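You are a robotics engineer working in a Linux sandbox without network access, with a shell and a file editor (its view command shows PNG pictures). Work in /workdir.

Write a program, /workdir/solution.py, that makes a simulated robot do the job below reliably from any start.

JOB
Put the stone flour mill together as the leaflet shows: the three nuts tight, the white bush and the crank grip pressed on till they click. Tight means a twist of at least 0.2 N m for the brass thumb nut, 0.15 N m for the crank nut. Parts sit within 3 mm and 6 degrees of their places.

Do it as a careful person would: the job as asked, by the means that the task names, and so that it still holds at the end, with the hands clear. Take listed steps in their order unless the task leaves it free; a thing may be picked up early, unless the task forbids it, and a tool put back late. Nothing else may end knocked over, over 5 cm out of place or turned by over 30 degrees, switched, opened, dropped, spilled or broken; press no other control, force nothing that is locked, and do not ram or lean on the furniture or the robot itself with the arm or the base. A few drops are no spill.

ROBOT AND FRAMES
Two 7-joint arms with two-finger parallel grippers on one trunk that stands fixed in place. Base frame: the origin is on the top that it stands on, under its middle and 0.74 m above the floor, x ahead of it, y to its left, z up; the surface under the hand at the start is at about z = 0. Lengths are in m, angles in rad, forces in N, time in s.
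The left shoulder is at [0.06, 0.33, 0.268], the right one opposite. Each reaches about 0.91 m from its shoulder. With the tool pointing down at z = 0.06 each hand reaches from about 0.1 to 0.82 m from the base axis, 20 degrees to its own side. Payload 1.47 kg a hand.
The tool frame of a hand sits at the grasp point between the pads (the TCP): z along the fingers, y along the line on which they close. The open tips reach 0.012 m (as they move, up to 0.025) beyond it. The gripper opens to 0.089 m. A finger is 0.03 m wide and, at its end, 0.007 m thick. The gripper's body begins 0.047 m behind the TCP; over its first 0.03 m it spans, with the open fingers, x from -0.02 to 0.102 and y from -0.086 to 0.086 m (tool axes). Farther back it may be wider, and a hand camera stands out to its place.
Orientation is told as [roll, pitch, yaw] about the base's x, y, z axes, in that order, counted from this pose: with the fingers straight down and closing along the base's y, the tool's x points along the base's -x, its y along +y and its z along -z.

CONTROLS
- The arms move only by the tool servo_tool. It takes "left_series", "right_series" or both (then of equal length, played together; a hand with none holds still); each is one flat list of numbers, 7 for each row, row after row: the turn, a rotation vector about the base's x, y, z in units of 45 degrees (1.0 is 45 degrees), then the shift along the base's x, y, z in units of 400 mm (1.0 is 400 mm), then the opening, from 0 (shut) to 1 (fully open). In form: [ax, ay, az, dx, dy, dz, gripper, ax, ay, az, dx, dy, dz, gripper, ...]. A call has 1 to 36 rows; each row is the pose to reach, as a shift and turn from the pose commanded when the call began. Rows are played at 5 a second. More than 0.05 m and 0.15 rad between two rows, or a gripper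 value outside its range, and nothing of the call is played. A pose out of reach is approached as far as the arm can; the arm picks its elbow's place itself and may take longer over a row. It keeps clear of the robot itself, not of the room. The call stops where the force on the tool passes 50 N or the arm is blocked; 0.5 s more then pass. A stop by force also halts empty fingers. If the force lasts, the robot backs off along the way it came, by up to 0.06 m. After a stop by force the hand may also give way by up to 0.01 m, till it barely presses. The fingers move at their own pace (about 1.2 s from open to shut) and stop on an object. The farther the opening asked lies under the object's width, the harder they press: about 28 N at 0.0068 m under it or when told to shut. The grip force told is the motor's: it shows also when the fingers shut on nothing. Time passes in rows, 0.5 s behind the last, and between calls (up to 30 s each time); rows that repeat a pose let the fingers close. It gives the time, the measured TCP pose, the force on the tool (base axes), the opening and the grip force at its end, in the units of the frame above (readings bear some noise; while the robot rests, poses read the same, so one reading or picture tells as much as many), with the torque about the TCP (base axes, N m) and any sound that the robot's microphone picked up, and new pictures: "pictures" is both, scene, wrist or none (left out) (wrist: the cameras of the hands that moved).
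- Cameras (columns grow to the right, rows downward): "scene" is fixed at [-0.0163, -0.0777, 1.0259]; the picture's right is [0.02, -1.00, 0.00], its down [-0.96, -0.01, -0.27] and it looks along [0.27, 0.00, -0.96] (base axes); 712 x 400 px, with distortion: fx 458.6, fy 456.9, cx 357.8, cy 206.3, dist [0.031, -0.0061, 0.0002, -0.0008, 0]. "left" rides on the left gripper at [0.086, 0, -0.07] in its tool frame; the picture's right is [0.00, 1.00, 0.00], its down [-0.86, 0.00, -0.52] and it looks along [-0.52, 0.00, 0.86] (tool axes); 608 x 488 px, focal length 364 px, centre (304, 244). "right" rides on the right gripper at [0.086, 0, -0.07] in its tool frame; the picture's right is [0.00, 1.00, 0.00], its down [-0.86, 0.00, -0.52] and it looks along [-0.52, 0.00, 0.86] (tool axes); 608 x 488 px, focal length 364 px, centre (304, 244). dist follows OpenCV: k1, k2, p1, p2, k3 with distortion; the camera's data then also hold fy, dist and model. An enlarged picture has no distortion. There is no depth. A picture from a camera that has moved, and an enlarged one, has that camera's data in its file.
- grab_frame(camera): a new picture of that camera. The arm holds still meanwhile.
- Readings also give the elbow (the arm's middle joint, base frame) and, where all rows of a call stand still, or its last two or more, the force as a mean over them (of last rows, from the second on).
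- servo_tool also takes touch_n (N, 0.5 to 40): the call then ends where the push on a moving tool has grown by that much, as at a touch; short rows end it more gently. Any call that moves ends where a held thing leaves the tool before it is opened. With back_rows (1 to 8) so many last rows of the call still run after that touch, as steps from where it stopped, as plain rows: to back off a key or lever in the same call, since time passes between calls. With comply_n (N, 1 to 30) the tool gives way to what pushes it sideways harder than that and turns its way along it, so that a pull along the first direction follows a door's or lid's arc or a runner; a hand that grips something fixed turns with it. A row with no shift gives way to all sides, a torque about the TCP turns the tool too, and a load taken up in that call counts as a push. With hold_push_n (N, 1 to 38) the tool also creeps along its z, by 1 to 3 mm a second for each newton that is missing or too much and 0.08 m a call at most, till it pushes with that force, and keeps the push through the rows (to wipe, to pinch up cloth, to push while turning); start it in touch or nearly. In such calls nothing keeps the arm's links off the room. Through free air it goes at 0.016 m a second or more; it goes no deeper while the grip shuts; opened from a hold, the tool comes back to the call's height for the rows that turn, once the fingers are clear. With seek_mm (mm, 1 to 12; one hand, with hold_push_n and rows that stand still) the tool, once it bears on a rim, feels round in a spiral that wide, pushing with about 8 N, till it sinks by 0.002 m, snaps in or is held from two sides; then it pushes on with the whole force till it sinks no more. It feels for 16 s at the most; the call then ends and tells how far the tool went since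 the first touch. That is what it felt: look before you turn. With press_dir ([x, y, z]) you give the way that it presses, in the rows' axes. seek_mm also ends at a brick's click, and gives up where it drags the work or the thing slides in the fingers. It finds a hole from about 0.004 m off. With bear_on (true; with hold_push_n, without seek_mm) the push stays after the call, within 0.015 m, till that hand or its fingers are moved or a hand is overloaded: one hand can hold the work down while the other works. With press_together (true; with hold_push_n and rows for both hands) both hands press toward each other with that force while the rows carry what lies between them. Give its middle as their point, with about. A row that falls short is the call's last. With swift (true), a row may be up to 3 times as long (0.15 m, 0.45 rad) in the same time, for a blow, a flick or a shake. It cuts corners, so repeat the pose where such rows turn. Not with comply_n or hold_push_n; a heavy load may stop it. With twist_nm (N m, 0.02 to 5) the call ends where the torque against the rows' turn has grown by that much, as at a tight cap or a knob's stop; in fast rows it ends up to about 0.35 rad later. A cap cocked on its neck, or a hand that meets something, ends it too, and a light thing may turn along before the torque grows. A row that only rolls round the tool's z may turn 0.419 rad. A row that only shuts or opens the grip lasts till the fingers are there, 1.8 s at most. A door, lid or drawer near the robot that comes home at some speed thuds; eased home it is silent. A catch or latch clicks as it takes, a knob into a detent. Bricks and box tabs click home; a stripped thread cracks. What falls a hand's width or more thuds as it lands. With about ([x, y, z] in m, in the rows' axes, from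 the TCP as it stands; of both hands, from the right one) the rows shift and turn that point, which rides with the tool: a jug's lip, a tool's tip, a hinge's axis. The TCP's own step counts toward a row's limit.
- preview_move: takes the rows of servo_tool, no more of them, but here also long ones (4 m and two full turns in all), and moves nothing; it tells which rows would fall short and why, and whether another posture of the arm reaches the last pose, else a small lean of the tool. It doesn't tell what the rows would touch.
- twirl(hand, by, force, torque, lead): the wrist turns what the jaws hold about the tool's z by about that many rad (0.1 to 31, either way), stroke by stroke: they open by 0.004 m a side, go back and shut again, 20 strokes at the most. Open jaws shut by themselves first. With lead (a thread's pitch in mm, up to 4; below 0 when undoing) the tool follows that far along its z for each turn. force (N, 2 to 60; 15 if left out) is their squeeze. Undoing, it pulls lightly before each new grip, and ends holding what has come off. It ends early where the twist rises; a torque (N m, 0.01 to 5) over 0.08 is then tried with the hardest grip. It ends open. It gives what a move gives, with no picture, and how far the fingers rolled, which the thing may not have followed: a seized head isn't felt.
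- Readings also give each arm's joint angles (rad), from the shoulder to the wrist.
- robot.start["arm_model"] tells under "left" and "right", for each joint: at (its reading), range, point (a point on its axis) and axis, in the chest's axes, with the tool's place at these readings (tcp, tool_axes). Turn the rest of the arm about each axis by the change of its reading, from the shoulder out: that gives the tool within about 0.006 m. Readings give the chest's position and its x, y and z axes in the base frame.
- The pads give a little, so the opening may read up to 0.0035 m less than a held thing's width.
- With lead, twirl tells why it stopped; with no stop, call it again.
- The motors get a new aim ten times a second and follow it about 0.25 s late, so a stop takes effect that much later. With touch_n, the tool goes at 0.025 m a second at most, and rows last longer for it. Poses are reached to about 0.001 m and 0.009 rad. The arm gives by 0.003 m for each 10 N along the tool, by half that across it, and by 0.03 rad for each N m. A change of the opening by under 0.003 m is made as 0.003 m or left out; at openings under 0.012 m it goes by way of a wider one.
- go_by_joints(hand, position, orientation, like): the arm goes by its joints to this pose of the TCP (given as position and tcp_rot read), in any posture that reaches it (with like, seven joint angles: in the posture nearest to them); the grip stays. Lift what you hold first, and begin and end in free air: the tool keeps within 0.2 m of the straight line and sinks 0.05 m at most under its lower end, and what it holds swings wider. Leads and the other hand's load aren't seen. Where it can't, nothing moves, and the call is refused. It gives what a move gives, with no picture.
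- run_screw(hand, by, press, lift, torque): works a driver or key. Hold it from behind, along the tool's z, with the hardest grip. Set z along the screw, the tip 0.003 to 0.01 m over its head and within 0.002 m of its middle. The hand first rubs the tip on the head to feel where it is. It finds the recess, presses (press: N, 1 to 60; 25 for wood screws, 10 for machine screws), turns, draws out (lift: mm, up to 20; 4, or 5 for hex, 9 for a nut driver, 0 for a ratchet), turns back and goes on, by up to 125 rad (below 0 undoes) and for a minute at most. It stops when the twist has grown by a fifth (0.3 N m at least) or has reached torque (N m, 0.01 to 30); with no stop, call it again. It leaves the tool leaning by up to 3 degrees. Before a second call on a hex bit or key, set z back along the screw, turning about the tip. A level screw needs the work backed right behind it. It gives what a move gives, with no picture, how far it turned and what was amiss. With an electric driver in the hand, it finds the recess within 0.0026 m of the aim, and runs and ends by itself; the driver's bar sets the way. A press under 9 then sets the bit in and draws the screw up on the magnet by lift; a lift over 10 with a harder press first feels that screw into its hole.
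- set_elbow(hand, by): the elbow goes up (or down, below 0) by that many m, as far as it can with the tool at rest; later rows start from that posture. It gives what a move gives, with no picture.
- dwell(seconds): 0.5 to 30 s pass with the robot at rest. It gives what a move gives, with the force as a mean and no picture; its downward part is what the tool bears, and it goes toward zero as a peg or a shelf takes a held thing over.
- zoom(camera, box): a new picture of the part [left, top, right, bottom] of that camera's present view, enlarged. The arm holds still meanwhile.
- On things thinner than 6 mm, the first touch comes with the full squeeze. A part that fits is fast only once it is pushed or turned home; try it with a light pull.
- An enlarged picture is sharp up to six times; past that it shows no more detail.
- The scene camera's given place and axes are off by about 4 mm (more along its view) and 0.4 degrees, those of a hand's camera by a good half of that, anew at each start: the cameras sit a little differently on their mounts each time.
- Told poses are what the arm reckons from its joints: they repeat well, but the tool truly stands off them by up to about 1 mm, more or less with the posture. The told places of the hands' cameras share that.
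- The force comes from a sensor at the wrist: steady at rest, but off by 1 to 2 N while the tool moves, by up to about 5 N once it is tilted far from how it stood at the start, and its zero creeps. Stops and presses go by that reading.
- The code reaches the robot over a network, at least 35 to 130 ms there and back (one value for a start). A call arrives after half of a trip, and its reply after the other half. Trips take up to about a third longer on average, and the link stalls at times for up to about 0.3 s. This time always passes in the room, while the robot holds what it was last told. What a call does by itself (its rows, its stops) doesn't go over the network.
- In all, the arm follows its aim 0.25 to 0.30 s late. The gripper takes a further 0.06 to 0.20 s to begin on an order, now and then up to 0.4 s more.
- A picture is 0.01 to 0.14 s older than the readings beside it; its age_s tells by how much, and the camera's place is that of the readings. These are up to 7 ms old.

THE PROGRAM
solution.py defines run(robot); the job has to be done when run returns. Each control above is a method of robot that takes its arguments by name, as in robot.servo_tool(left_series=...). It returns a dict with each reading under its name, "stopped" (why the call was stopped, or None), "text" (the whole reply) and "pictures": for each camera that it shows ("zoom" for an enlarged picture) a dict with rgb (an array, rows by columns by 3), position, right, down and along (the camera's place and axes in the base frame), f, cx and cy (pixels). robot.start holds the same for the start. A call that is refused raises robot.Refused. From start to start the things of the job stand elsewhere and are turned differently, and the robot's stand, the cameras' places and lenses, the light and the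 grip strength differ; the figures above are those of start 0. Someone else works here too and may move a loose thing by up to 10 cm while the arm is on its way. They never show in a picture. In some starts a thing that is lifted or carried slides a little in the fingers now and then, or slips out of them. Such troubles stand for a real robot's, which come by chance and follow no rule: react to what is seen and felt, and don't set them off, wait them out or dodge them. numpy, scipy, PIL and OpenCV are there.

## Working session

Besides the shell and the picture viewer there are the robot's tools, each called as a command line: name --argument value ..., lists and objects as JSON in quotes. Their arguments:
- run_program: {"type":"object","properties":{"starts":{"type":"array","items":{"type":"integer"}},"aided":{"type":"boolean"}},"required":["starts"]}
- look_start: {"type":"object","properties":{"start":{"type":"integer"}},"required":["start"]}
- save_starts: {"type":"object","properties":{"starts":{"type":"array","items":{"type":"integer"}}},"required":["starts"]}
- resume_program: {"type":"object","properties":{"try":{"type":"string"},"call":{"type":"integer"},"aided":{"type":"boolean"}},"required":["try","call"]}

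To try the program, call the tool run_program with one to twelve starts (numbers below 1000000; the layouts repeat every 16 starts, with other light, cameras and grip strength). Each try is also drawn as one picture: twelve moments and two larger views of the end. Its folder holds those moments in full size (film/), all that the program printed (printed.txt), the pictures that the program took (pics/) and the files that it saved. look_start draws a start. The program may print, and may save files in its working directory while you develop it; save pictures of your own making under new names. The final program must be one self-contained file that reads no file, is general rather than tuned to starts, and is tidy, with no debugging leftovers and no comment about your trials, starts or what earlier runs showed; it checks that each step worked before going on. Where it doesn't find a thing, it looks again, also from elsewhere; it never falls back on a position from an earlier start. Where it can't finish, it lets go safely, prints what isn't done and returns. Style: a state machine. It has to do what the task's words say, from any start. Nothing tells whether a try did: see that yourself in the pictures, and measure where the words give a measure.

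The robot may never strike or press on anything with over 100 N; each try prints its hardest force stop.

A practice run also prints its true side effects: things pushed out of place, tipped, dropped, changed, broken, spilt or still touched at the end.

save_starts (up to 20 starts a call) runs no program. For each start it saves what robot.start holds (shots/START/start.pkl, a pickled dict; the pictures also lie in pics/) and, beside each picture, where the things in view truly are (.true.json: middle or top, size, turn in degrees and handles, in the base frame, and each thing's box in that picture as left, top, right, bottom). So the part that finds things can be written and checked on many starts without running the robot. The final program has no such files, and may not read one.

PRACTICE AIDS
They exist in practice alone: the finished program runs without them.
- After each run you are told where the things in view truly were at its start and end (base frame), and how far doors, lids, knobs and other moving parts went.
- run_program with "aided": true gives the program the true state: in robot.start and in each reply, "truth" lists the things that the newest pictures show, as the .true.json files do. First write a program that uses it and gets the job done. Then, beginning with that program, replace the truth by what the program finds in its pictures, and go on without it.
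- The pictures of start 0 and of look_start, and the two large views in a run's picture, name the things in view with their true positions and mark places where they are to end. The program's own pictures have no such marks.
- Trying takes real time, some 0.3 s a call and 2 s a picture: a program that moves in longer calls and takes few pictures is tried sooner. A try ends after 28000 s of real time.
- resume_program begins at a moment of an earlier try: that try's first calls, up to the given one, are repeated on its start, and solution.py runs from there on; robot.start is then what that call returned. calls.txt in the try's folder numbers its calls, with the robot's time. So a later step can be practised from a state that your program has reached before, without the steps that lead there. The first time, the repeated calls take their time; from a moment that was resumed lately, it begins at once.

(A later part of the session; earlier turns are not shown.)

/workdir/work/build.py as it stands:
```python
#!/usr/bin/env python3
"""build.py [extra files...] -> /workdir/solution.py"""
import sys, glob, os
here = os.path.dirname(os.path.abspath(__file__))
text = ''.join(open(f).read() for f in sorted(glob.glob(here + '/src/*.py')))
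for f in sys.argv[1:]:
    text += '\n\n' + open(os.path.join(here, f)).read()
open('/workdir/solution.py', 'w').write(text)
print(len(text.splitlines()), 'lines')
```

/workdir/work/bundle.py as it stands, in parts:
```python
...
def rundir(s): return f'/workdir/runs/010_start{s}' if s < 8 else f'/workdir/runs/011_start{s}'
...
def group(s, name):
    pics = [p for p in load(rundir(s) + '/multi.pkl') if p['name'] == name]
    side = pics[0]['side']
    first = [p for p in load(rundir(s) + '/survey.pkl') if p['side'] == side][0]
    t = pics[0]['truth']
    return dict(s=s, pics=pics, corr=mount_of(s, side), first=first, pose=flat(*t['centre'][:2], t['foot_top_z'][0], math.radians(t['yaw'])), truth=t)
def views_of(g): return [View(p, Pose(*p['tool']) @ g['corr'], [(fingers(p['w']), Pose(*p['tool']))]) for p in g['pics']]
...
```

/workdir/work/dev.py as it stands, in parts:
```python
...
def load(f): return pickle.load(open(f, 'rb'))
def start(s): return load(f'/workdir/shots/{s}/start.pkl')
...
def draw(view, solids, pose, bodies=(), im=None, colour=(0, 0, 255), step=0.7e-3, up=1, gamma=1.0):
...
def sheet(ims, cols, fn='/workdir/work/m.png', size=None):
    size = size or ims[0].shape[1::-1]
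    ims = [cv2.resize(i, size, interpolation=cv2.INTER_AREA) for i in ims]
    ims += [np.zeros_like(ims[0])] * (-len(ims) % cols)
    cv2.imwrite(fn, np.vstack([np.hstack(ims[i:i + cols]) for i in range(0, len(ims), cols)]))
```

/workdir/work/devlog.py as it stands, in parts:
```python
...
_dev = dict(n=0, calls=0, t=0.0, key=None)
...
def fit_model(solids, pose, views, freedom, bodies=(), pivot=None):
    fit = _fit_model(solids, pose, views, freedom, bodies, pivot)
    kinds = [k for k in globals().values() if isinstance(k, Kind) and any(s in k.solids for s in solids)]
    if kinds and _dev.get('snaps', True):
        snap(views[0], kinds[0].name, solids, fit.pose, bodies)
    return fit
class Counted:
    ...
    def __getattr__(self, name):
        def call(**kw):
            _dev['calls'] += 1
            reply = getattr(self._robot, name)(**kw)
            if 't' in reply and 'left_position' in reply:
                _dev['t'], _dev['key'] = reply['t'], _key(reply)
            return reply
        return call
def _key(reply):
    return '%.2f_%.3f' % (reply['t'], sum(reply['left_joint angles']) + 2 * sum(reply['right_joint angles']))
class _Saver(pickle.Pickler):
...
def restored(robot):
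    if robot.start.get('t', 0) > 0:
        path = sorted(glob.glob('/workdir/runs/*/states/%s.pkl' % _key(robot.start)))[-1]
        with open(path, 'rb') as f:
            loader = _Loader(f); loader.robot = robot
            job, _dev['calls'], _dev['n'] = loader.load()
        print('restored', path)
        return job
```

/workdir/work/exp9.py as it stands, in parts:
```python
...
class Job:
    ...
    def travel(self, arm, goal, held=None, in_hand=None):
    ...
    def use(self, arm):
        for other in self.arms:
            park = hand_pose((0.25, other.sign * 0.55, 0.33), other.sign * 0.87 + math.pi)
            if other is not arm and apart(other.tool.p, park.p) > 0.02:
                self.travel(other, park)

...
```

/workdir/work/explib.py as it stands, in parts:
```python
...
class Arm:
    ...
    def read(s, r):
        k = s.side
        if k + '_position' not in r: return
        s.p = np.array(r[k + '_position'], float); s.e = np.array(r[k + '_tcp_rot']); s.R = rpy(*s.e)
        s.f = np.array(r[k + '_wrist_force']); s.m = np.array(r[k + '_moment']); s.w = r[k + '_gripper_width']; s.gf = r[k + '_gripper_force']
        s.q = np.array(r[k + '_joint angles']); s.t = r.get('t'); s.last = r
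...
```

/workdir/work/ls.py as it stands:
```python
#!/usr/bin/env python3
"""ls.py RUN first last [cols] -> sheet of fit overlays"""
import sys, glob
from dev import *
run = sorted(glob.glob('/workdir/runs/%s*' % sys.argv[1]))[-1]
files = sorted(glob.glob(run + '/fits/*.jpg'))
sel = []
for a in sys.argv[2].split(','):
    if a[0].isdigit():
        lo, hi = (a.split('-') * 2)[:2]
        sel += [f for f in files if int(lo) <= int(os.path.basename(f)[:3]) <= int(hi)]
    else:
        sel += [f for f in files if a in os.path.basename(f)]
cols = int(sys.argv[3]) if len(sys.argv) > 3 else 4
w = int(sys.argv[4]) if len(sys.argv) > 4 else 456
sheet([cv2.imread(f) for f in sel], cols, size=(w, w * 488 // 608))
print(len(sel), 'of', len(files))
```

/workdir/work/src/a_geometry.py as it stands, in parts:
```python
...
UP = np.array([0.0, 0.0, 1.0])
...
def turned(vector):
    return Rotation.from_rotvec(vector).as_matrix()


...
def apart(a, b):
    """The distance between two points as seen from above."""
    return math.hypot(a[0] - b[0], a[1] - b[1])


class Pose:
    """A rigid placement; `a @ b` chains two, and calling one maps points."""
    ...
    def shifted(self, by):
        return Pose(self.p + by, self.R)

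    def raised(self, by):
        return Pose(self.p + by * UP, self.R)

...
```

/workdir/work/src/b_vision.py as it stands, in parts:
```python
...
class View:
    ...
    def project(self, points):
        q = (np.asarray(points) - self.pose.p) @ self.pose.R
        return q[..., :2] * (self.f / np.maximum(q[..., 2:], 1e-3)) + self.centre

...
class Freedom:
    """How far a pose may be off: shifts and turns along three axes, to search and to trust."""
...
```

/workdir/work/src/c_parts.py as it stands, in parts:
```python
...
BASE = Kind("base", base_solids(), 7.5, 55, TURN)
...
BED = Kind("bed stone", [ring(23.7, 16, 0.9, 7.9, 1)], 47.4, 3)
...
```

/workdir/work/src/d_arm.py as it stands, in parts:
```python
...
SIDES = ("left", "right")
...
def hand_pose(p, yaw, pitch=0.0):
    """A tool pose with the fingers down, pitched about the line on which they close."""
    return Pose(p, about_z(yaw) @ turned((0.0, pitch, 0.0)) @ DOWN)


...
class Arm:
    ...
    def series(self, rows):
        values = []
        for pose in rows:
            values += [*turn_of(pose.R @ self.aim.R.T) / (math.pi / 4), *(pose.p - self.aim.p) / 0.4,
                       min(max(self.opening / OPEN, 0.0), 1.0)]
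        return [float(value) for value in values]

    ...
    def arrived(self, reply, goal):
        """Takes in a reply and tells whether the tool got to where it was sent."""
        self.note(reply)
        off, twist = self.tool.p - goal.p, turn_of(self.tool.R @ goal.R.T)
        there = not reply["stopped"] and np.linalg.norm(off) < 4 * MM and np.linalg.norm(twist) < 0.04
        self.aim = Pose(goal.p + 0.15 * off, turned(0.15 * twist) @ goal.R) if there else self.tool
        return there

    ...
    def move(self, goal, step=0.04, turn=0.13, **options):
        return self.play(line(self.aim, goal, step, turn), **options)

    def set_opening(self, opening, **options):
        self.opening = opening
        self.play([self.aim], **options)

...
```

run_program --starts '[0]'

```text
start 0: the program crashed; ended at 58 s after 45 calls; force stops 0; side effects: none; picture: runs/013_start0/film.png
truly, at the start (base frame, m): mill base middle [0.313, 0.021, 0.06], turned 7.0 degrees; flour drawer middle [0.187, -0.286, 0.017], turned -141.0 degrees; cork pad middle [0.133, 0.039, 0.004], turned 16.0 degrees; bed stone middle [0.173, 0.271, 0.008], turned -176.0 degrees; stone spring middle [0.182, 0.167, 0.008], turned 134.0 degrees; runner stone middle [0.103, 0.164, 0.01], turned -118.0 degrees; stone casing middle [0.588, 0.067, 0.026], turned -161.0 degrees; mill pillar middle [0.32, -0.136, 0.027], turned 153.0 degrees; mill pillar middle [0.317, -0.077, 0.027], turned 51.0 degrees; mill bridge middle [0.481, 0.043, 0.004], turned 79.0 degrees; grain hopper middle [0.375, -0.322, 0.028], turned -171.0 degrees; hopper lid middle [0.319, -0.222, 0.007], turned 124.0 degrees; drive shaft middle [0.377, 0.125, 0.062], turned -120.0 degrees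; mill crank middle [0.413, -0.182, 0.013], turned -87.0 degrees; crank washer middle [0.453, 0.235, 0.003], turned -80.0 degrees; brass thumb nut middle [0.075, -0.087, 0.009], turned 62.0 degrees
truly, at the end (base frame, m): mill base middle [0.313, 0.021, 0.06], turned 7.0 degrees; flour drawer middle [0.187, -0.286, 0.017], turned -141.0 degrees; cork pad middle [0.312, 0.021, 0.055], turned -9.0 degrees; bed stone middle [0.173, 0.271, 0.008], turned -176.0 degrees; stone spring middle [0.313, 0.021, 0.067], turned 107.0 degrees; runner stone middle [0.103, 0.164, 0.01], turned -118.0 degrees; stone casing middle [0.588, 0.067, 0.026], turned -161.0 degrees; mill pillar middle [0.32, -0.136, 0.027], turned 153.0 degrees; mill pillar middle [0.317, -0.077, 0.027], turned 51.0 degrees; mill bridge middle [0.481, 0.043, 0.004], turned 79.0 degrees; hopper lid middle [0.319, -0.222, 0.007], turned 124.0 degrees; drive shaft middle [0.377, 0.125, 0.062], turned -120.0 degrees; mill crank middle [0.413, -0.182, 0.013], turned -87.0 degrees; crank washer middle [0.453, 0.235, 0.003], turned -80.0 degrees; brass thumb nut middle [0.075, -0.087, 0.009], turned 62.0 degrees; brass thumb nut middle [0.206, -0.181, 0.009], turned -85.0 degrees
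plan cork pad right pick 0.67 place 0.76 yaws -2.0769418098732526 -2.4958208303518927
  locate cork pad [-0.57  0.32  0.78] dyaw 0.00 share 0.78
  locate cork pad [0.7  0.42 0.16] dyaw 0.00 share 0.91
  picked cork pad True width 47.2 off [ 0.88  0.6  -0.71] F [ 0.  -0.3  0.6] 27.4
  lifted F [-0.1 -0.2  0. ] M [ 0.03 -0.02  0.01]
  in hand cork pad [-0.18 -0.03  0.25] turn [ 0.   -0.01 -0.  ] share 0.86
  base [-1.31 -0.52 -0.03] dyaw -0.37 share 0.82
   insert cork pad (seat (0, 0, 48.8)) at [ 1.02  0.54 52.02] F [0.8 0.  1.3] M [ 0.05 -0.04  0.02] w 47.2 ["stopped in row 28 (right hand): the force on the tool changed by as much as was asked; the commanded pose now lies on the row's line, as far along as the tool got"]
[call 24 t 35] cork
plan spring right pick 1.28 place 0.15 yaws -2.6354471705114375 -3.025900217871142
  locate spring [-0.33  0.34 -0.52] dyaw 0.00 share 0.81
  locate spring [-0.47 -0.56 -1.07] dyaw 0.00 share 0.69
  picked spring True width 14.0 off [-0.51  0.4   1.14] F [-0.1  0.3  0.4] 28.5
  lifted F [ 0.   0.  -0.4] M [0.01 0.01 0.01]
  in hand spring [-1.03 -0.03 -0.13] turn [-0.   -0.01  0.  ] share 0.83
  base [0.74 0.11 0.29] dyaw -0.16 share 0.89
   insert spring (seat (0, 0, 56.8)) at [-0.75  0.1  78.97] F [-0.6  0.1  0.3] M [-0.01  0.02  0.01] w 14.0 ["stopped in row 19 (right hand): the force on the tool changed by as much as was asked; the commanded pose now lies on the row's line, as far along as the tool got"]
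[call 43 t 56] spring
plan bed stone right pick 0.57 place 0.87 yaws 2.6878070480712672 -2.505042036594427
Traceback (most recent call last):
  File "solution.py", line 1192, in run
    job.fit(LEAFLET[3]); checkpoint(job, 'bed')
    ~~~~~~~^^^^^^^^^^^^
  File "solution.py", line 1146, in fit
    arm, thing, in_hand, end = self.bring(step)
                               ~~~~~~~~~~^^^^^^
  File "solution.py", line 1114, in bring
    in_hand = self.pick(arm, thing, grasp)
  File "solution.py", line 1047, in pick
    self.travel(arm, tool.raised(max(0.03, thing.pose.p[2] + kind.height + 0.06 - tool.p[2])))
    ~~~~~~~~~~~^^^^^^^^^^^^^^^^^^^^^^^^^^^^^^^^^^^^^^^^^^^^^^^^^^^^^^^^^^^^^^^^^^^^^^^^^^^^^^^
  File "solution.py", line 1022, in travel
    raise Trouble('swing')
<run_path>.Trouble: swing
```

```bash
cd /workdir/work; python3 ls.py 013 1-12; tail -30 ../runs/013_start0/calls.txt | cut -c1-260
```

```text
12 of 12
15 23.6 s go_by_joints
16 24.4 s servo_tool
17 24.4 s zoom
18 24.5 s zoom
19 26.3 s servo_tool
20 32.4 s servo_tool
21 32.4 s zoom
22 33.6 s servo_tool
23 34.6 s servo_tool
24 34.7 s zoom
25 35.6 s servo_tool
26 37.0 s go_by_joints
27 38.0 s servo_tool
28 38.0 s zoom
29 39.5 s servo_tool
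30 42.2 s servo_tool
31 42.3 s zoom
32 43.7 s servo_tool
33 44.9 s servo_tool
34 45.8 s servo_tool
35 47.8 s go_by_joints
36 47.9 s zoom
37 47.9 s zoom
38 49.7 s servo_tool
39 54.0 s servo_tool
40 54.0 s zoom
41 55.2 s servo_tool
42 56.3 s servo_tool
43 56.3 s zoom
44 57.8 s servo_tool
```

View /workdir/work/m.png

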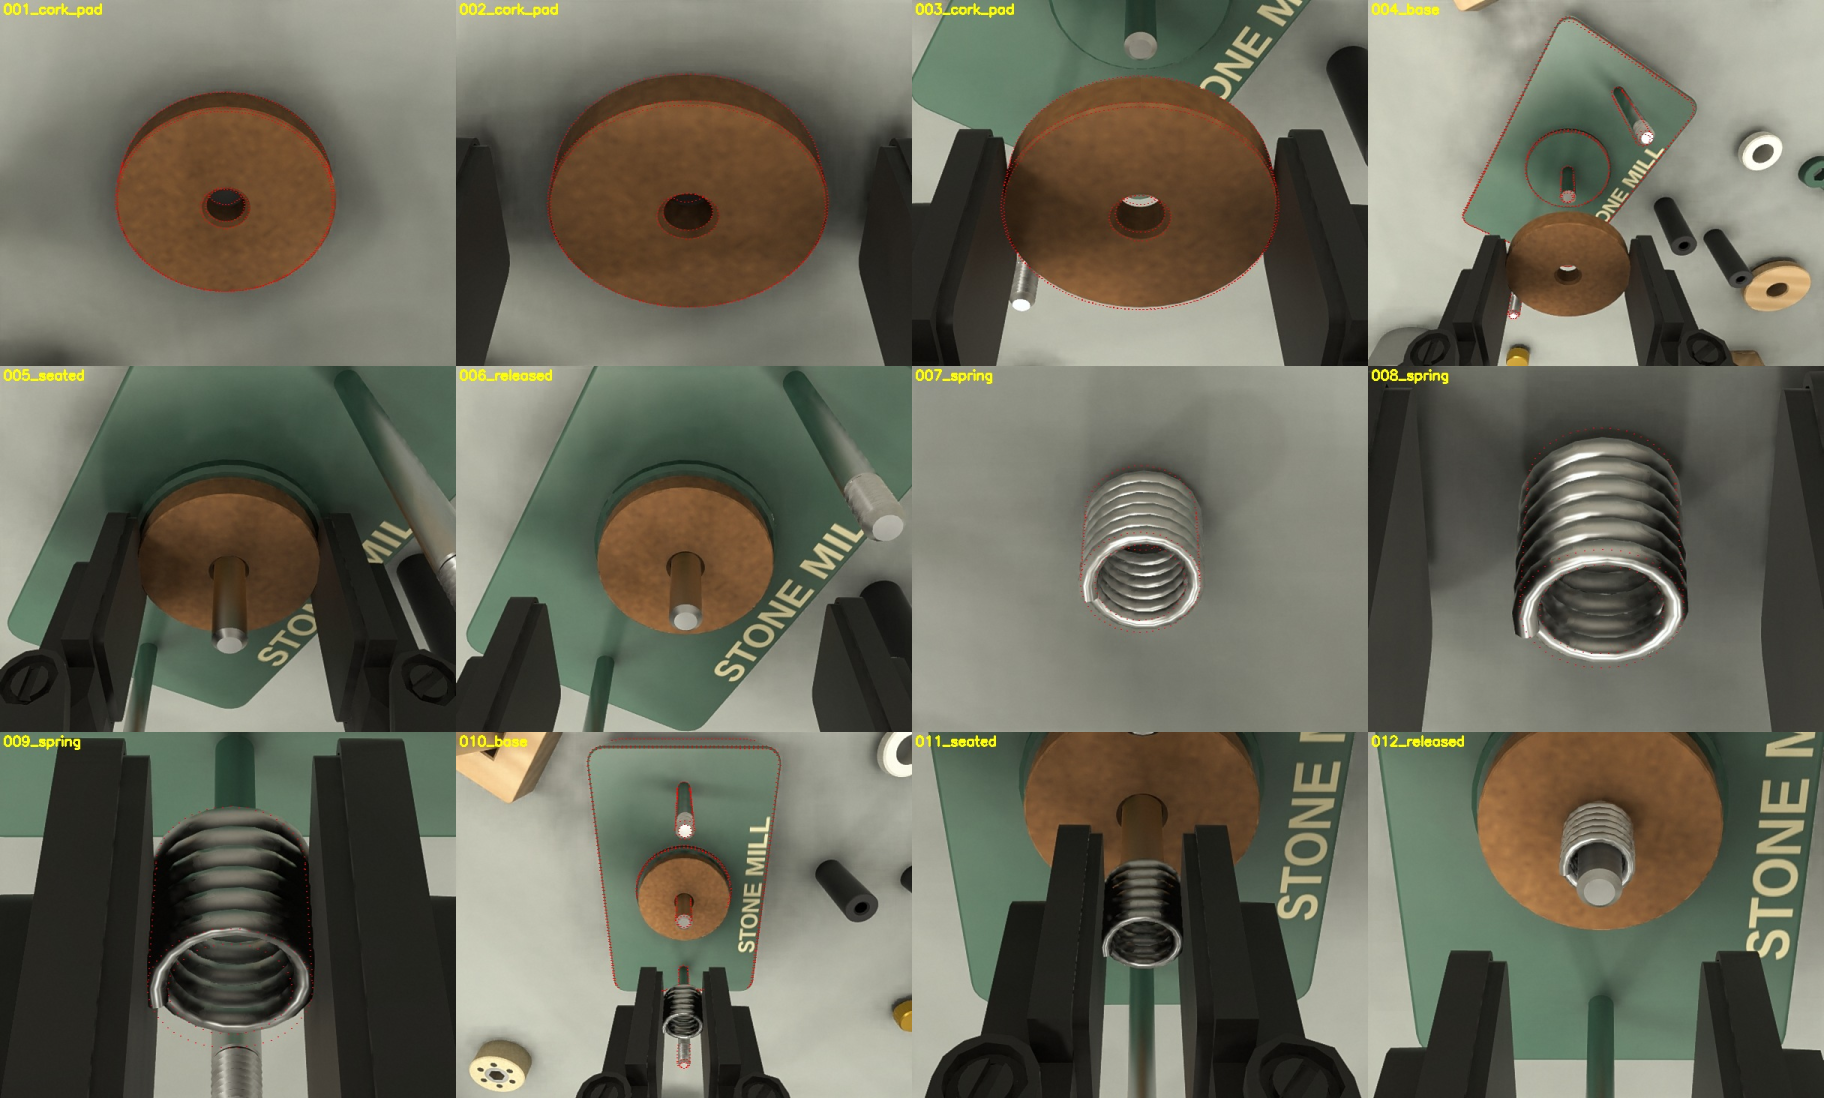

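```bash
cd /workdir/work; python3 - <<'E'
s=open('devlog.py').read()
s=s.replace("""            reply = getattr(self._robot, name)(**kw)
""","""            try:
                reply = getattr(self._robot, name)(**kw)
            except self.Refused as e:
                _dev['calls'] -= 1
                print('REFUSED', name, np.array(kw.get('position', 0)), str(e)[:300]); raise
            _dev['text'] = reply['text']
""")
open('devlog.py','w').write(s)
E
cat > run9.py <<'E'
def run(robot):
    robot = Counted(robot)
    job = restored(robot)
    L, R = job.arms
    print(robot.start['text']); print([k for k in robot.start])
    bed = [t for t in job.room.things if t.kind is BED][0]
    def preview(arm, pose):
        rows = [arm.aim.raised(0.3 - arm.aim.p[2]), pose.raised(0.25 - pose.p[2]), pose]
        r = robot.preview_move(**{arm.side + '_series': arm.series(rows)})
        return r
    r = preview(R, hand_pose((0.173, 0.271, 0.026), 2.69)); print({k: v for k, v in r.items()})
    r = preview(R, hand_pose((0.173, 0.271, 0.026), 3.6)); print(r['text'])
    r = preview(L, hand_pose((0.173, 0.271, 0.026), 1.2)); print(r['text'])
    r = preview(L, hand_pose((0.173, 0.271, 0.026), 2.7)); print(r['text'])
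    try:
        job.travel(R, hand_pose((0.173, 0.271, 0.08), 2.69))
    except Trouble: pass
    try:
        job.use(L)
        job.travel(L, hand_pose((0.173, 0.271, 0.08), 2.69))
    except Trouble: pass
    print(L.reply['text'])
E
python3 build.py devlog.py exp9.py run9.py; python3 - <<'E'
from dev import *
for s in range(16):
    d=json.load(open(f'/workdir/shots/{s}/pics/000_scene.true.json'))
    d=d if isinstance(d,list) else d['things']
    st=start(s)
    sh=[np.add(st['chest position'],st['arm_model'][k]['point'][0]) for k in SIDES]
    out=[]
    for t in d:
        c=t['centre']; m=min(apart(c,x) for x in sh)
        if m<0.19 or c[0]<0.12: out.append('%s(%.2f,%.2f|%.0f)'%(t['name'].split()[-1],c[0],c[1],m*1000))
    print(s, sh[0], sh[1], ' '.join(out))
E
```

```text
1208 lines
0 [0.06  0.33  0.268] [ 0.06  -0.33   0.268] drawer(0.19,-0.29|135) stone(0.17,0.27|128) stone(0.10,0.16|172) nut(0.07,-0.09|243)
1 [0.06  0.33  0.268] [ 0.06  -0.33   0.268] nut(0.06,-0.14|193)
2 [0.06  0.33  0.268] [ 0.06  -0.33   0.268] casing(0.20,0.26|155) pillar(0.13,-0.25|108) pillar(0.14,-0.20|152) washer(0.20,0.43|176)
3 [0.06  0.33  0.268] [ 0.06  -0.33   0.268] lid(0.19,-0.41|148)
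4 [0.06  0.33  0.268] [ 0.06  -0.33   0.268] stone(0.20,0.23|174) pillar(0.21,-0.34|149) nut(0.17,-0.25|130)
5 [0.06  0.33  0.268] [ 0.06  -0.33   0.268] spring(0.07,0.22|110) stone(0.20,0.33|135) pillar(0.11,0.01|327) lid(0.12,-0.22|128) nut(0.19,-0.22|169)
6 [0.06  0.33  0.268] [ 0.06  -0.33   0.268] bridge(0.20,-0.23|177) lid(0.07,-0.53|204)
7 [0.06  0.33  0.268] [ 0.06  -0.33   0.268] drawer(0.08,-0.14|190) stone(0.20,0.28|152)
8 [0.06  0.33  0.268] [ 0.06  -0.33   0.268] drawer(0.14,-0.16|188) stone(0.14,0.24|125) spring(0.20,0.22|180) casing(0.17,0.46|169) hopper(0.12,-0.00|333)
9 [0.06  0.33  0.268] [ 0.06  -0.33   0.268] casing(0.25,0.36|189) pillar(0.09,0.09|245) washer(0.13,0.17|172)
10 [0.06  0.33  0.268] [ 0.06  -0.33   0.268] casing(0.21,0.31|153)
11 [0.06  0.33  0.268] [ 0.06  -0.33   0.268] base(0.08,-0.16|174) stone(0.17,0.26|128) pillar(0.22,-0.29|161)
12 [0.06  0.33  0.268] [ 0.06  -0.33   0.268] 
13 [0.06  0.33  0.268] [ 0.06  -0.33   0.268] drawer(0.10,-0.11|219) nut(0.12,0.04|292)
14 [0.06  0.33  0.268] [ 0.06  -0.33   0.268] crank(0.16,-0.40|118)
15 [0.06  0.33  0.268] [ 0.06  -0.33   0.268] lid(0.10,-0.16|171)
```

resume_program --try "013_start0" --call 43

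```text
start 0: the program crashed; ended at 56 s after 0 calls; force stops 0; side effects: none; picture: runs/014_start0/film.png
truly, at the start (base frame, m): mill base middle [0.313, 0.021, 0.06], turned 7.0 degrees; flour drawer middle [0.187, -0.286, 0.017], turned -141.0 degrees; cork pad middle [0.133, 0.039, 0.004], turned 16.0 degrees; bed stone middle [0.173, 0.271, 0.008], turned -176.0 degrees; stone spring middle [0.182, 0.167, 0.008], turned 134.0 degrees; runner stone middle [0.103, 0.164, 0.01], turned -118.0 degrees; stone casing middle [0.588, 0.067, 0.026], turned -161.0 degrees; mill pillar middle [0.32, -0.136, 0.027], turned 153.0 degrees; mill pillar middle [0.317, -0.077, 0.027], turned 51.0 degrees; mill bridge middle [0.481, 0.043, 0.004], turned 79.0 degrees; grain hopper middle [0.375, -0.322, 0.028], turned -171.0 degrees; hopper lid middle [0.319, -0.222, 0.007], turned 124.0 degrees; drive shaft middle [0.377, 0.125, 0.062], turned -120.0 degrees; mill crank middle [0.413, -0.182, 0.013], turned -87.0 degrees; crank washer middle [0.453, 0.235, 0.003], turned -80.0 degrees; brass thumb nut middle [0.075, -0.087, 0.009], turned 62.0 degrees
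truly, at the end (base frame, m): mill base middle [0.313, 0.021, 0.06], turned 7.0 degrees; flour drawer middle [0.187, -0.286, 0.017], turned -141.0 degrees; cork pad middle [0.312, 0.021, 0.055], turned -9.0 degrees; bed stone middle [0.173, 0.271, 0.008], turned -176.0 degrees; stone spring middle [0.313, 0.021, 0.067], turned 107.0 degrees; runner stone middle [0.103, 0.164, 0.01], turned -118.0 degrees; stone casing middle [0.588, 0.067, 0.026], turned -161.0 degrees; mill pillar middle [0.32, -0.136, 0.027], turned 153.0 degrees; mill pillar middle [0.317, -0.077, 0.027], turned 51.0 degrees; mill bridge middle [0.481, 0.043, 0.004], turned 79.0 degrees; hopper lid middle [0.319, -0.222, 0.007], turned 124.0 degrees; drive shaft middle [0.377, 0.125, 0.062], turned -120.0 degrees; mill crank middle [0.413, -0.182, 0.013], turned -87.0 degrees; crank washer middle [0.453, 0.235, 0.003], turned -80.0 degrees; brass thumb nut middle [0.075, -0.087, 0.009], turned 62.0 degrees; brass thumb nut middle [0.206, -0.181, 0.009], turned -85.0 degrees
Traceback (most recent call last):
  File "solution.py", line 1189, in run
    job = restored(robot)
  File "solution.py", line 958, in restored
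    path = sorted(glob.glob('/workdir/runs/*/states/%s.pkl' % _key(robot.start)))[-1]
           ~~~~~~~~~~~~~~~~~~~~~~~~~~~~~~~~~~~~~~~~~~~~~~~~~~~~~~~~~~~~~~~~~~~~~~^^^^
IndexError: list index out of range
```

```bash
cd /workdir/work; ls ../runs/013_start0/states; head -3 ../runs/013_start0/calls.txt; python3 - <<'E'
s=open('devlog.py').read()
s=s.replace("""        path = sorted(glob.glob('/workdir/runs/*/states/%s.pkl' % _key(robot.start)))[-1]
""","""        paths = sorted(glob.glob('/workdir/runs/*/states/*_%s.pkl' % _key(robot.start).split('_')[1]), reverse=True)
        path = min(paths, key=lambda p: round(abs(float(os.path.basename(p).split('_')[0]) - robot.start['t']), 2))
""")
open('devlog.py','w').write(s)
E
python3 build.py devlog.py exp9.py run9.py
```

```text
34.60_11.069.pkl
56.30_12.114.pkl
1 1.5 s servo_tool
2 2.5 s servo_tool
3 4.8 s go_by_joints
1209 lines
```

resume_program --try "013_start0" --call 43

```text
start 0: the program crashed; ended at 56 s after 0 calls; force stops 0; side effects: none; picture: runs/015_start0/film.png
truly, at the start (base frame, m): mill base middle [0.313, 0.021, 0.06], turned 7.0 degrees; flour drawer middle [0.187, -0.286, 0.017], turned -141.0 degrees; cork pad middle [0.133, 0.039, 0.004], turned 16.0 degrees; bed stone middle [0.173, 0.271, 0.008], turned -176.0 degrees; stone spring middle [0.182, 0.167, 0.008], turned 134.0 degrees; runner stone middle [0.103, 0.164, 0.01], turned -118.0 degrees; stone casing middle [0.588, 0.067, 0.026], turned -161.0 degrees; mill pillar middle [0.32, -0.136, 0.027], turned 153.0 degrees; mill pillar middle [0.317, -0.077, 0.027], turned 51.0 degrees; mill bridge middle [0.481, 0.043, 0.004], turned 79.0 degrees; grain hopper middle [0.375, -0.322, 0.028], turned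 -171.0 degrees; hopper lid middle [0.319, -0.222, 0.007], turned 124.0 degrees; drive shaft middle [0.377, 0.125, 0.062], turned -120.0 degrees; mill crank middle [0.413, -0.182, 0.013], turned -87.0 degrees; crank washer middle [0.453, 0.235, 0.003], turned -80.0 degrees; brass thumb nut middle [0.075, -0.087, 0.009], turned 62.0 degrees
truly, at the end (base frame, m): mill base middle [0.313, 0.021, 0.06], turned 7.0 degrees; flour drawer middle [0.187, -0.286, 0.017], turned -141.0 degrees; cork pad middle [0.312, 0.021, 0.055], turned -9.0 degrees; bed stone middle [0.173, 0.271, 0.008], turned -176.0 degrees; stone spring middle [0.313, 0.021, 0.067], turned 107.0 degrees; runner stone middle [0.103, 0.164, 0.01], turned -118.0 degrees; stone casing middle [0.588, 0.067, 0.026], turned -161.0 degrees; mill pillar middle [0.32, -0.136, 0.027], turned 153.0 degrees; mill pillar middle [0.317, -0.077, 0.027], turned 51.0 degrees; hopper lid middle [0.319, -0.222, 0.007], turned 124.0 degrees; drive shaft middle [0.377, 0.125, 0.062], turned -120.0 degrees; crank washer middle [0.453, 0.235, 0.003], turned -80.0 degrees; brass thumb nut middle [0.075, -0.087, 0.009], turned 62.0 degrees; brass thumb nut middle [0.206, -0.181, 0.009], turned -85.0 degrees; shaft bush middle [0.394, -0.091, 0.008], turned -124.0 degrees; crank nut middle [0.662, 0.049, 0.009], turned -162.0 degrees
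Traceback (most recent call last):
  File "solution.py", line 1190, in run
    job = restored(robot)
  File "solution.py", line 959, in restored
    path = min(paths, key=lambda p: round(abs(float(os.path.basename(p).split('_')[0]) - robot.start['t']), 2))
ValueError: min() iterable argument is empty
```

```bash
cd /workdir/work; python3 - <<'E'
s=open('devlog.py').read()
a=s.index("        paths = sorted(glob"); b=s.index("        with open(path, 'rb')")
s=s[:a]+"""        paths = sorted(glob.glob('/workdir/runs/*/states/*.pkl'), reverse=True)
        here = np.array(_key(robot.start).split('_'), float)
        path = min(paths, key=lambda p: round(np.abs(np.array(os.path.basename(p)[:-4].split('_'), float) - here) @ (1, 20), 1))
        print('here', here)
"""+s[b:]
open('devlog.py','w').write(s)
E
python3 build.py devlog.py exp9.py run9.py
```

```text
1211 lines
```

resume_program --try "013_start0" --call 43

```text
start 0: the program ran to its end; ended at 67 s after 11 calls; force stops 0; side effects: none; picture: runs/016_start0/film.png
truly, at the start (base frame, m): mill base middle [0.313, 0.021, 0.06], turned 7.0 degrees; flour drawer middle [0.187, -0.286, 0.017], turned -141.0 degrees; cork pad middle [0.133, 0.039, 0.004], turned 16.0 degrees; bed stone middle [0.173, 0.271, 0.008], turned -176.0 degrees; stone spring middle [0.182, 0.167, 0.008], turned 134.0 degrees; runner stone middle [0.103, 0.164, 0.01], turned -118.0 degrees; stone casing middle [0.588, 0.067, 0.026], turned -161.0 degrees; mill pillar middle [0.32, -0.136, 0.027], turned 153.0 degrees; mill pillar middle [0.317, -0.077, 0.027], turned 51.0 degrees; mill bridge middle [0.481, 0.043, 0.004], turned 79.0 degrees; grain hopper middle [0.375, -0.322, 0.028], turned -171.0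 degrees; hopper lid middle [0.319, -0.222, 0.007], turned 124.0 degrees; drive shaft middle [0.377, 0.125, 0.062], turned -120.0 degrees; mill crank middle [0.413, -0.182, 0.013], turned -87.0 degrees; crank washer middle [0.453, 0.235, 0.003], turned -80.0 degrees; brass thumb nut middle [0.075, -0.087, 0.009], turned 62.0 degrees
truly, at the end (base frame, m): mill base middle [0.313, 0.021, 0.06], turned 7.0 degrees; flour drawer middle [0.187, -0.286, 0.017], turned -141.0 degrees; cork pad middle [0.312, 0.021, 0.055], turned -9.0 degrees; bed stone middle [0.173, 0.271, 0.008], turned -176.0 degrees; stone spring middle [0.313, 0.021, 0.067], turned 107.0 degrees; runner stone middle [0.103, 0.164, 0.01], turned -118.0 degrees; stone casing middle [0.588, 0.067, 0.026], turned -161.0 degrees; mill pillar middle [0.32, -0.136, 0.027], turned 153.0 degrees; mill pillar middle [0.317, -0.077, 0.027], turned 51.0 degrees; mill bridge middle [0.481, 0.043, 0.004], turned 79.0 degrees; grain hopper middle [0.375, -0.322, 0.028], turned -171.0 degrees; hopper lid middle [0.319, -0.222, 0.007], turned 124.0 degrees; drive shaft middle [0.377, 0.125, 0.062], turned -120.0 degrees; mill crank middle [0.413, -0.182, 0.013], turned -87.0 degrees; crank washer middle [0.453, 0.235, 0.003], turned -80.0 degrees; brass thumb nut middle [0.075, -0.087, 0.009], turned 62.0 degrees
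', 'left_position', 'left_tcp_rot', 'left_wrist_force', 'left_moment', 'left_gripper_width', 'left_gripper_force', 'left_joint angles', 'left_elbow', 'right_position', 'right_tcp_rot', 'right_wrist_force', 'right_moment', 'right_gripper_width', 'right_gripper_force', 'right_joint angles', 'right_elbow', 'chest position', 'chest axes', '3.36 times; it has an f, cx and cy of its own', 'pictures', 'arm_model']
{'stopped': None, 'text': 'right hand would fall short: row 2, 3 (row 2: the arm would meet the other arm; short by 0.059 m and 0.105 rad; no clear posture reaches the last pose from here; it does with the tool turned by [0.122, 0.227, 0.0] rad about the base axes)', 'right hand would fall short': 'row 2, 3 (row 2: the arm would meet the other arm; short by 0.059 m and 0.105 rad; no clear posture reaches the last pose from here; it does with the tool turned by [0.122, 0.227, 0.0] rad about the base axes)', 'pictures': {}}
right hand would fall short: row 2, 3 (row 2: the arm would meet the other arm; short by 0.052 m and 0.052 rad; no clear posture reaches the last pose from here; it does with the tool turned by [0.227, 0.122, 0.0] rad about the base axes)
left hand would fall short: row 2, 3 (row 2: the arm would meet the robot's body; short by 0.051 m and 0.471 rad; no clear posture reaches the last pose from here)
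left hand would fall short: row 3 (row 3: the arm would meet the robot's body; short by 0.116 m and 0.0 rad; another posture of the arm reaches the last pose)
REFUSED go_by_joints [0.17 0.27 0.3 ] it found no way there; nothing moved
t: 66.8
left_position: [0.1728, 0.2707, 0.1412]
left_tcp_rot: [0.0, -0.004, 2.691]
left_wrist_force: [-0.1, 0.0, 0.0]
left_moment: [-0.02, -0.01, 0.01]
left_gripper_width: 0.0888
left_gripper_force: 0.1
left_joint angles: [0.201, -1.602, 0.295, 3.159, 0.295, 1.588, -0.255]
left_elbow: [-0.2318, 0.3731, 0.3091]
left hand out of reach, approached as far as the arm can: row 5 (row 5: the arm would meet the robot's body; short by 0.025 m and 0.0 rad)
right_position: [0.2501, -0.5504, 0.3295]
right_tcp_rot: [0.004, 0.0, 2.273]
right_wrist_force: [0.1, 0.0, -0.1]
right_moment: [0.0, 0.02, 0.01]
right_gripper_width: 0.0248
right_gripper_force: 0.1
right_joint angles: [-0.853, -0.642, -0.003, 2.314, -0.003, 1.47, 0.014]
right_elbow: [-0.028, -0.2299, 0.534]
left joints allow a turn about the tool's z of: [1.047, 0.0]
chest position: [-0.0002, -0.0, 0.268]
chest axes: [[1.0, 0.0, 0.0], [0.0, 1.0, 0.0], [0.0, 0.0, 1.0]]
```

```bash
cd /workdir/work; python3 - <<'E'
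from dev import *
st=start(0)
for k,v in st['arm_model']['left'].items(): print(k, np.array(v))
print(np.array(st['arm_model']['right']['range']), np.array(st['arm_model']['right']['axis']))
E
```

```text
at [ 0.8   -0.407 -0.195  2.167 -0.078  1.375 -2.506]
range [[-3.054  3.054]
 [-2.025  2.059]
 [-3.054  3.054]
 [-0.052  3.159]
 [-3.054  3.054]
 [-1.658  3.107]
 [-3.054  3.054]]
point [[ 0.06   0.33   0.   ]
 [ 0.06   0.33   0.   ]
 [-0.021  0.413  0.269]
 [ 0.019  0.386  0.289]
 [ 0.305  0.183  0.299]
 [ 0.305  0.183  0.299]
 [ 0.367  0.138  0.202]]
axis [[ 0.     0.    -1.   ]
 [ 0.717  0.697  0.   ]
 [ 0.276 -0.284 -0.918]
 [ 0.58   0.811 -0.077]
 [-0.789  0.583  0.194]
 [ 0.594  0.805  0.   ]
 [-0.     0.     1.   ]]
slides [False False False False False False False]
tcp [0.367 0.138 0.052]
tool_axes [[-1.  0. -0.]
 [ 0.  1. -0.]
 [ 0. -0. -1.]]
[[-3.054  3.054]
 [-2.025  2.059]
 [-3.054  3.054]
 [-0.052  3.159]
 [-3.054  3.054]
 [-1.658  3.107]
 [-3.054  3.054]] [[ 0.     0.     1.   ]
 [-0.99   0.139  0.   ]
 [-0.048 -0.341  0.939]
 [-0.546  0.796  0.261]
 [ 0.756  0.602 -0.257]
 [-0.623  0.782  0.   ]
 [-0.001 -0.    -1.   ]]
```

View /workdir/runs/016_start0/film.png

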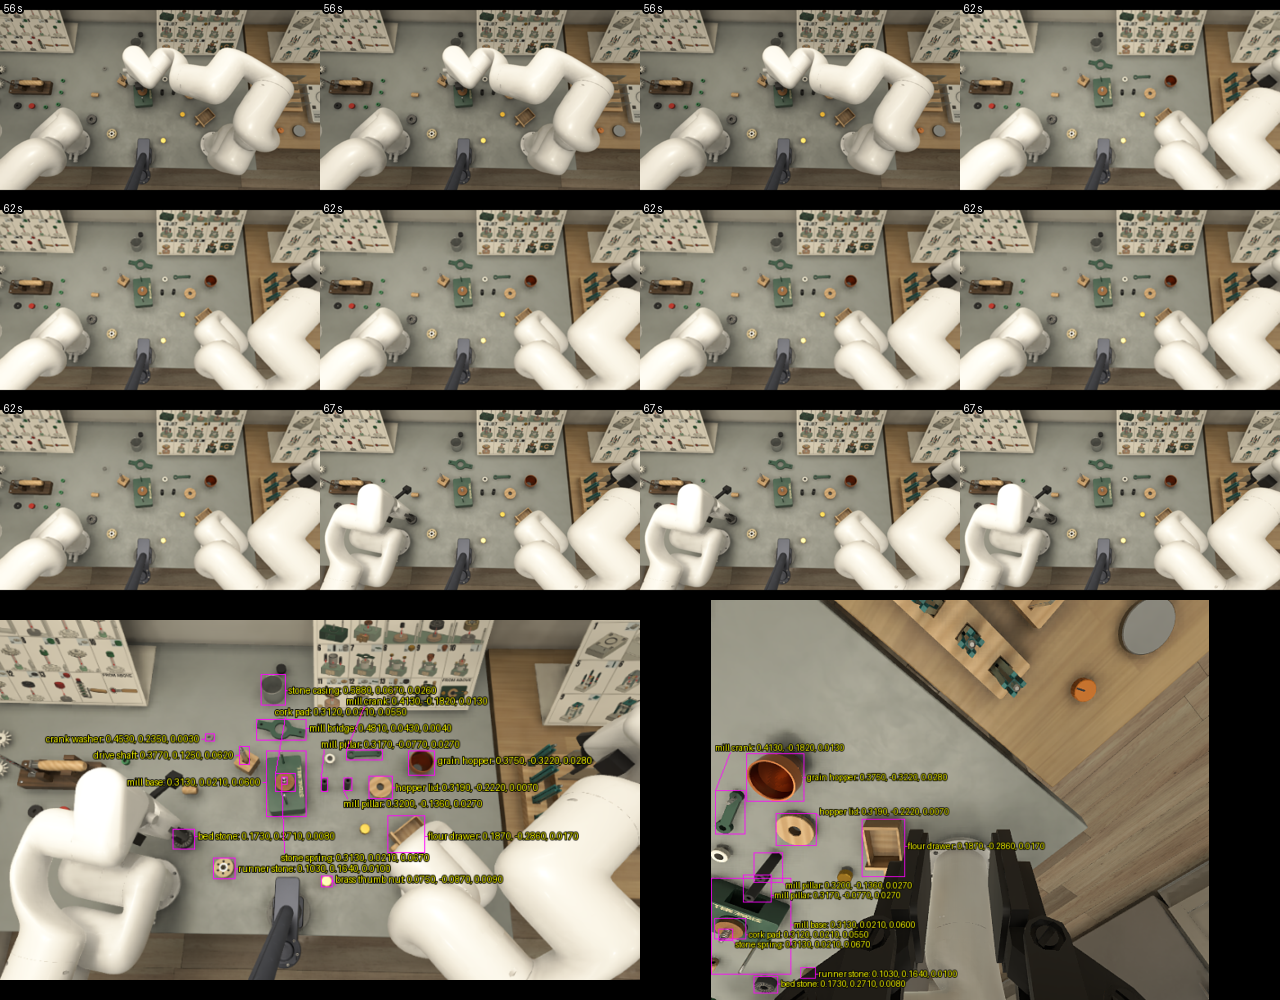

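```bash
cd /workdir/work; cat > run9.py <<'E'
import re
def code(text):
    if 'every row is in reach' in text: return 'ok '
    why = 'B' if "robot's body" in text else 'A' if 'other arm' in text else '?'
    if 'another posture' in text: return why + '+ '
    m = re.search(r'turned by \[(.*?)\]', text)
    if m: return why + '%02d' % round(100 * np.linalg.norm([float(v) for v in m.group(1).split(',')]))
    return why + '- '
def run(robot):
    robot = Counted(robot)
    job = restored(robot)
    L, R = job.arms
    job.use(L)
    def probe(arm, r, bearing, wind, lean, z=0.026, sh=None):
        sh = L.shoulder
        out = np.array([math.cos(bearing), math.sin(bearing), 0])
        p = np.array([sh[0], sh[1], z]) + r * out
        pose = hand_pose(p, bearing + wind)
        pose = Pose(p, turned(lean * np.cross(UP, out)) @ pose.R)
        rows = [pose.shifted(0.1 * out + 0.1 * UP), pose.raised(0.05), pose]
        return code(robot.preview_move(**{arm.side + '_series': arm.series(rows)})['text'])
    job.travel(L, hand_pose((0.33, 0.2, 0.2), -0.48 + math.pi))
    for wind in (math.pi, 1.8):
        for lean in (0, 0.15, 0.3):
            print('own wind %.1f lean %.2f' % (wind, lean), [probe(L, r, -0.48, wind, lean) for r in (0.10, 0.115, 0.13, 0.15, 0.17, 0.19, 0.21)])
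    pose = hand_pose((0.173, 0.271, 0.11), 2.69)
    L.set_opening(0.06)
    for p in (pose.shifted((0.08, -0.04, 0.1)), ):
        bearing = -0.48
        like = [-bearing, 0.0, 0.0, 1.0, 3.0, -0.6, 0.0]
        try:
            r = robot.go_by_joints(hand='left', position=p.p.tolist(), orientation=[0, 0, 2.69], like=like); L.arrived(r, p); print('flip', L.joints, r['t'], r['stopped'], r['left_elbow'])
        except robot.Refused: pass
    for wind in (math.pi, 1.8):
        for lean in (0, 0.15):
            print('flipped wind %.1f lean %.2f' % (wind, lean), [probe(L, r, -0.48, wind, lean) for r in (0.10, 0.115, 0.13, 0.15, 0.17, 0.19, 0.21)])
    L.move(pose); print(L.joints, L.tool.p, L.reply['left_elbow'])
    L.move(pose.raised(-0.05)); print(L.joints, L.tool.p, L.reply['left_elbow'])
E
python3 build.py devlog.py exp9.py run9.py
```

```text
1227 lines
```

resume_program --try "013_start0" --call 43

```text
start 0: the program ran to its end; ended at 75 s after 78 calls; force stops 0; side effects: none; picture: runs/017_start0/film.png
truly, at the start (base frame, m): mill base middle [0.313, 0.021, 0.06], turned 7.0 degrees; flour drawer middle [0.187, -0.286, 0.017], turned -141.0 degrees; cork pad middle [0.133, 0.039, 0.004], turned 16.0 degrees; bed stone middle [0.173, 0.271, 0.008], turned -176.0 degrees; stone spring middle [0.182, 0.167, 0.008], turned 134.0 degrees; runner stone middle [0.103, 0.164, 0.01], turned -118.0 degrees; stone casing middle [0.588, 0.067, 0.026], turned -161.0 degrees; mill pillar middle [0.32, -0.136, 0.027], turned 153.0 degrees; mill pillar middle [0.317, -0.077, 0.027], turned 51.0 degrees; mill bridge middle [0.481, 0.043, 0.004], turned 79.0 degrees; grain hopper middle [0.375, -0.322, 0.028], turned -171.0 degrees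; hopper lid middle [0.319, -0.222, 0.007], turned 124.0 degrees; drive shaft middle [0.377, 0.125, 0.062], turned -120.0 degrees; mill crank middle [0.413, -0.182, 0.013], turned -87.0 degrees; crank washer middle [0.453, 0.235, 0.003], turned -80.0 degrees; brass thumb nut middle [0.075, -0.087, 0.009], turned 62.0 degrees
truly, at the end (base frame, m): mill base middle [0.313, 0.021, 0.06], turned 7.0 degrees; flour drawer middle [0.187, -0.286, 0.017], turned -141.0 degrees; cork pad middle [0.312, 0.021, 0.055], turned -9.0 degrees; bed stone middle [0.173, 0.271, 0.008], turned -176.0 degrees; stone spring middle [0.313, 0.021, 0.067], turned 107.0 degrees; runner stone middle [0.103, 0.164, 0.01], turned -118.0 degrees; stone casing middle [0.588, 0.067, 0.026], turned -161.0 degrees; mill pillar middle [0.32, -0.136, 0.027], turned 153.0 degrees; mill pillar middle [0.317, -0.077, 0.027], turned 51.0 degrees; mill bridge middle [0.481, 0.043, 0.004], turned 79.0 degrees; grain hopper middle [0.375, -0.322, 0.028], turned -171.0 degrees; hopper lid middle [0.319, -0.222, 0.007], turned 124.0 degrees; drive shaft middle [0.377, 0.125, 0.062], turned -120.0 degrees; mill crank middle [0.413, -0.182, 0.013], turned -87.0 degrees; crank washer middle [0.453, 0.235, 0.003], turned -80.0 degrees; brass thumb nut middle [0.075, -0.087, 0.009], turned 62.0 degrees
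here [56.3  12.12]
restored /workdir/runs/013_start0/states/56.30_12.114.pkl
own wind 3.1 lean 0.00 ['?53', '?26', '?+ ', '?+ ', '?+ ', 'ok ', 'ok ']
own wind 3.1 lean 0.15 ['?26', '?+ ', '?+ ', 'ok ', 'ok ', 'ok ', 'ok ']
own wind 3.1 lean 0.30 ['ok ', 'ok ', 'ok ', 'ok ', 'ok ', 'ok ', 'ok ']
own wind 1.8 lean 0.00 ['B- ', 'B- ', '?- ', '?27', '?+ ', 'ok ', 'ok ']
own wind 1.8 lean 0.15 ['B- ', 'B- ', 'B- ', 'ok ', 'ok ', 'ok ', 'ok ']
own wind 1.8 lean 0.30 ['B- ', 'B- ', 'B53', 'ok ', 'ok ', 'ok ', 'ok ']
flip [ 2.3  -1.24 -0.93  2.56  2.29 -1.61 -1.75] 70.4 None [0.268, 0.501, 0.3941]
flipped wind 3.1 lean 0.00 ['B53', 'B26', 'ok ', 'ok ', 'ok ', 'ok ', 'ok ']
flipped wind 3.1 lean 0.15 ['B26', 'ok ', 'ok ', 'ok ', 'ok ', 'ok ', 'ok ']
flipped wind 1.8 lean 0.00 ['B- ', 'B- ', 'B52', 'B27', 'ok ', '?+ ', '?+ ']
flipped wind 1.8 lean 0.15 ['B- ', 'B- ', 'B27', 'ok ', '?+ ', '?+ ', '?+ ']
[ 2.   -1.12 -0.87  3.    2.32 -1.21 -1.7 ] [0.17 0.27 0.11] [0.201, 0.539, 0.4268]
[ 1.72 -0.61 -0.85  3.    2.42 -0.71 -2.03] [0.17 0.27 0.06] [0.1202, 0.4617, 0.528]
```

```bash
cd /workdir/work; python3 - <<'E'
from dev import *
from bundle import *
ims=[]
for s in (0+8,9,10,11,12,13,14,15):
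    m=load(rundir(s)+'/multi.pkl')
    if any(p['name']=='mill base' for p in m):
        g=group(s,'mill base'); V=views_of(g); print(s,len(V))
        g['pose']=fit_model(BASE.solids,g['pose'],V,Freedom((.003,.003,0),(.003,.003,0,0,0,.05))).pose
        for v in V[:4]:
            im=draw(v,BASE.solids,g['pose'],up=3,gamma=0.7,step=0.002)
            c=(v.project(g['pose']((0,0,0.055)))*3).astype(int)
            im=cv2.getRectSubPix(im,(608,488),tuple(c.astype(float)))
            ims.append(im)
sheet(ims[:6],3)
E
```

```text
8 8
9 8
14 8
```

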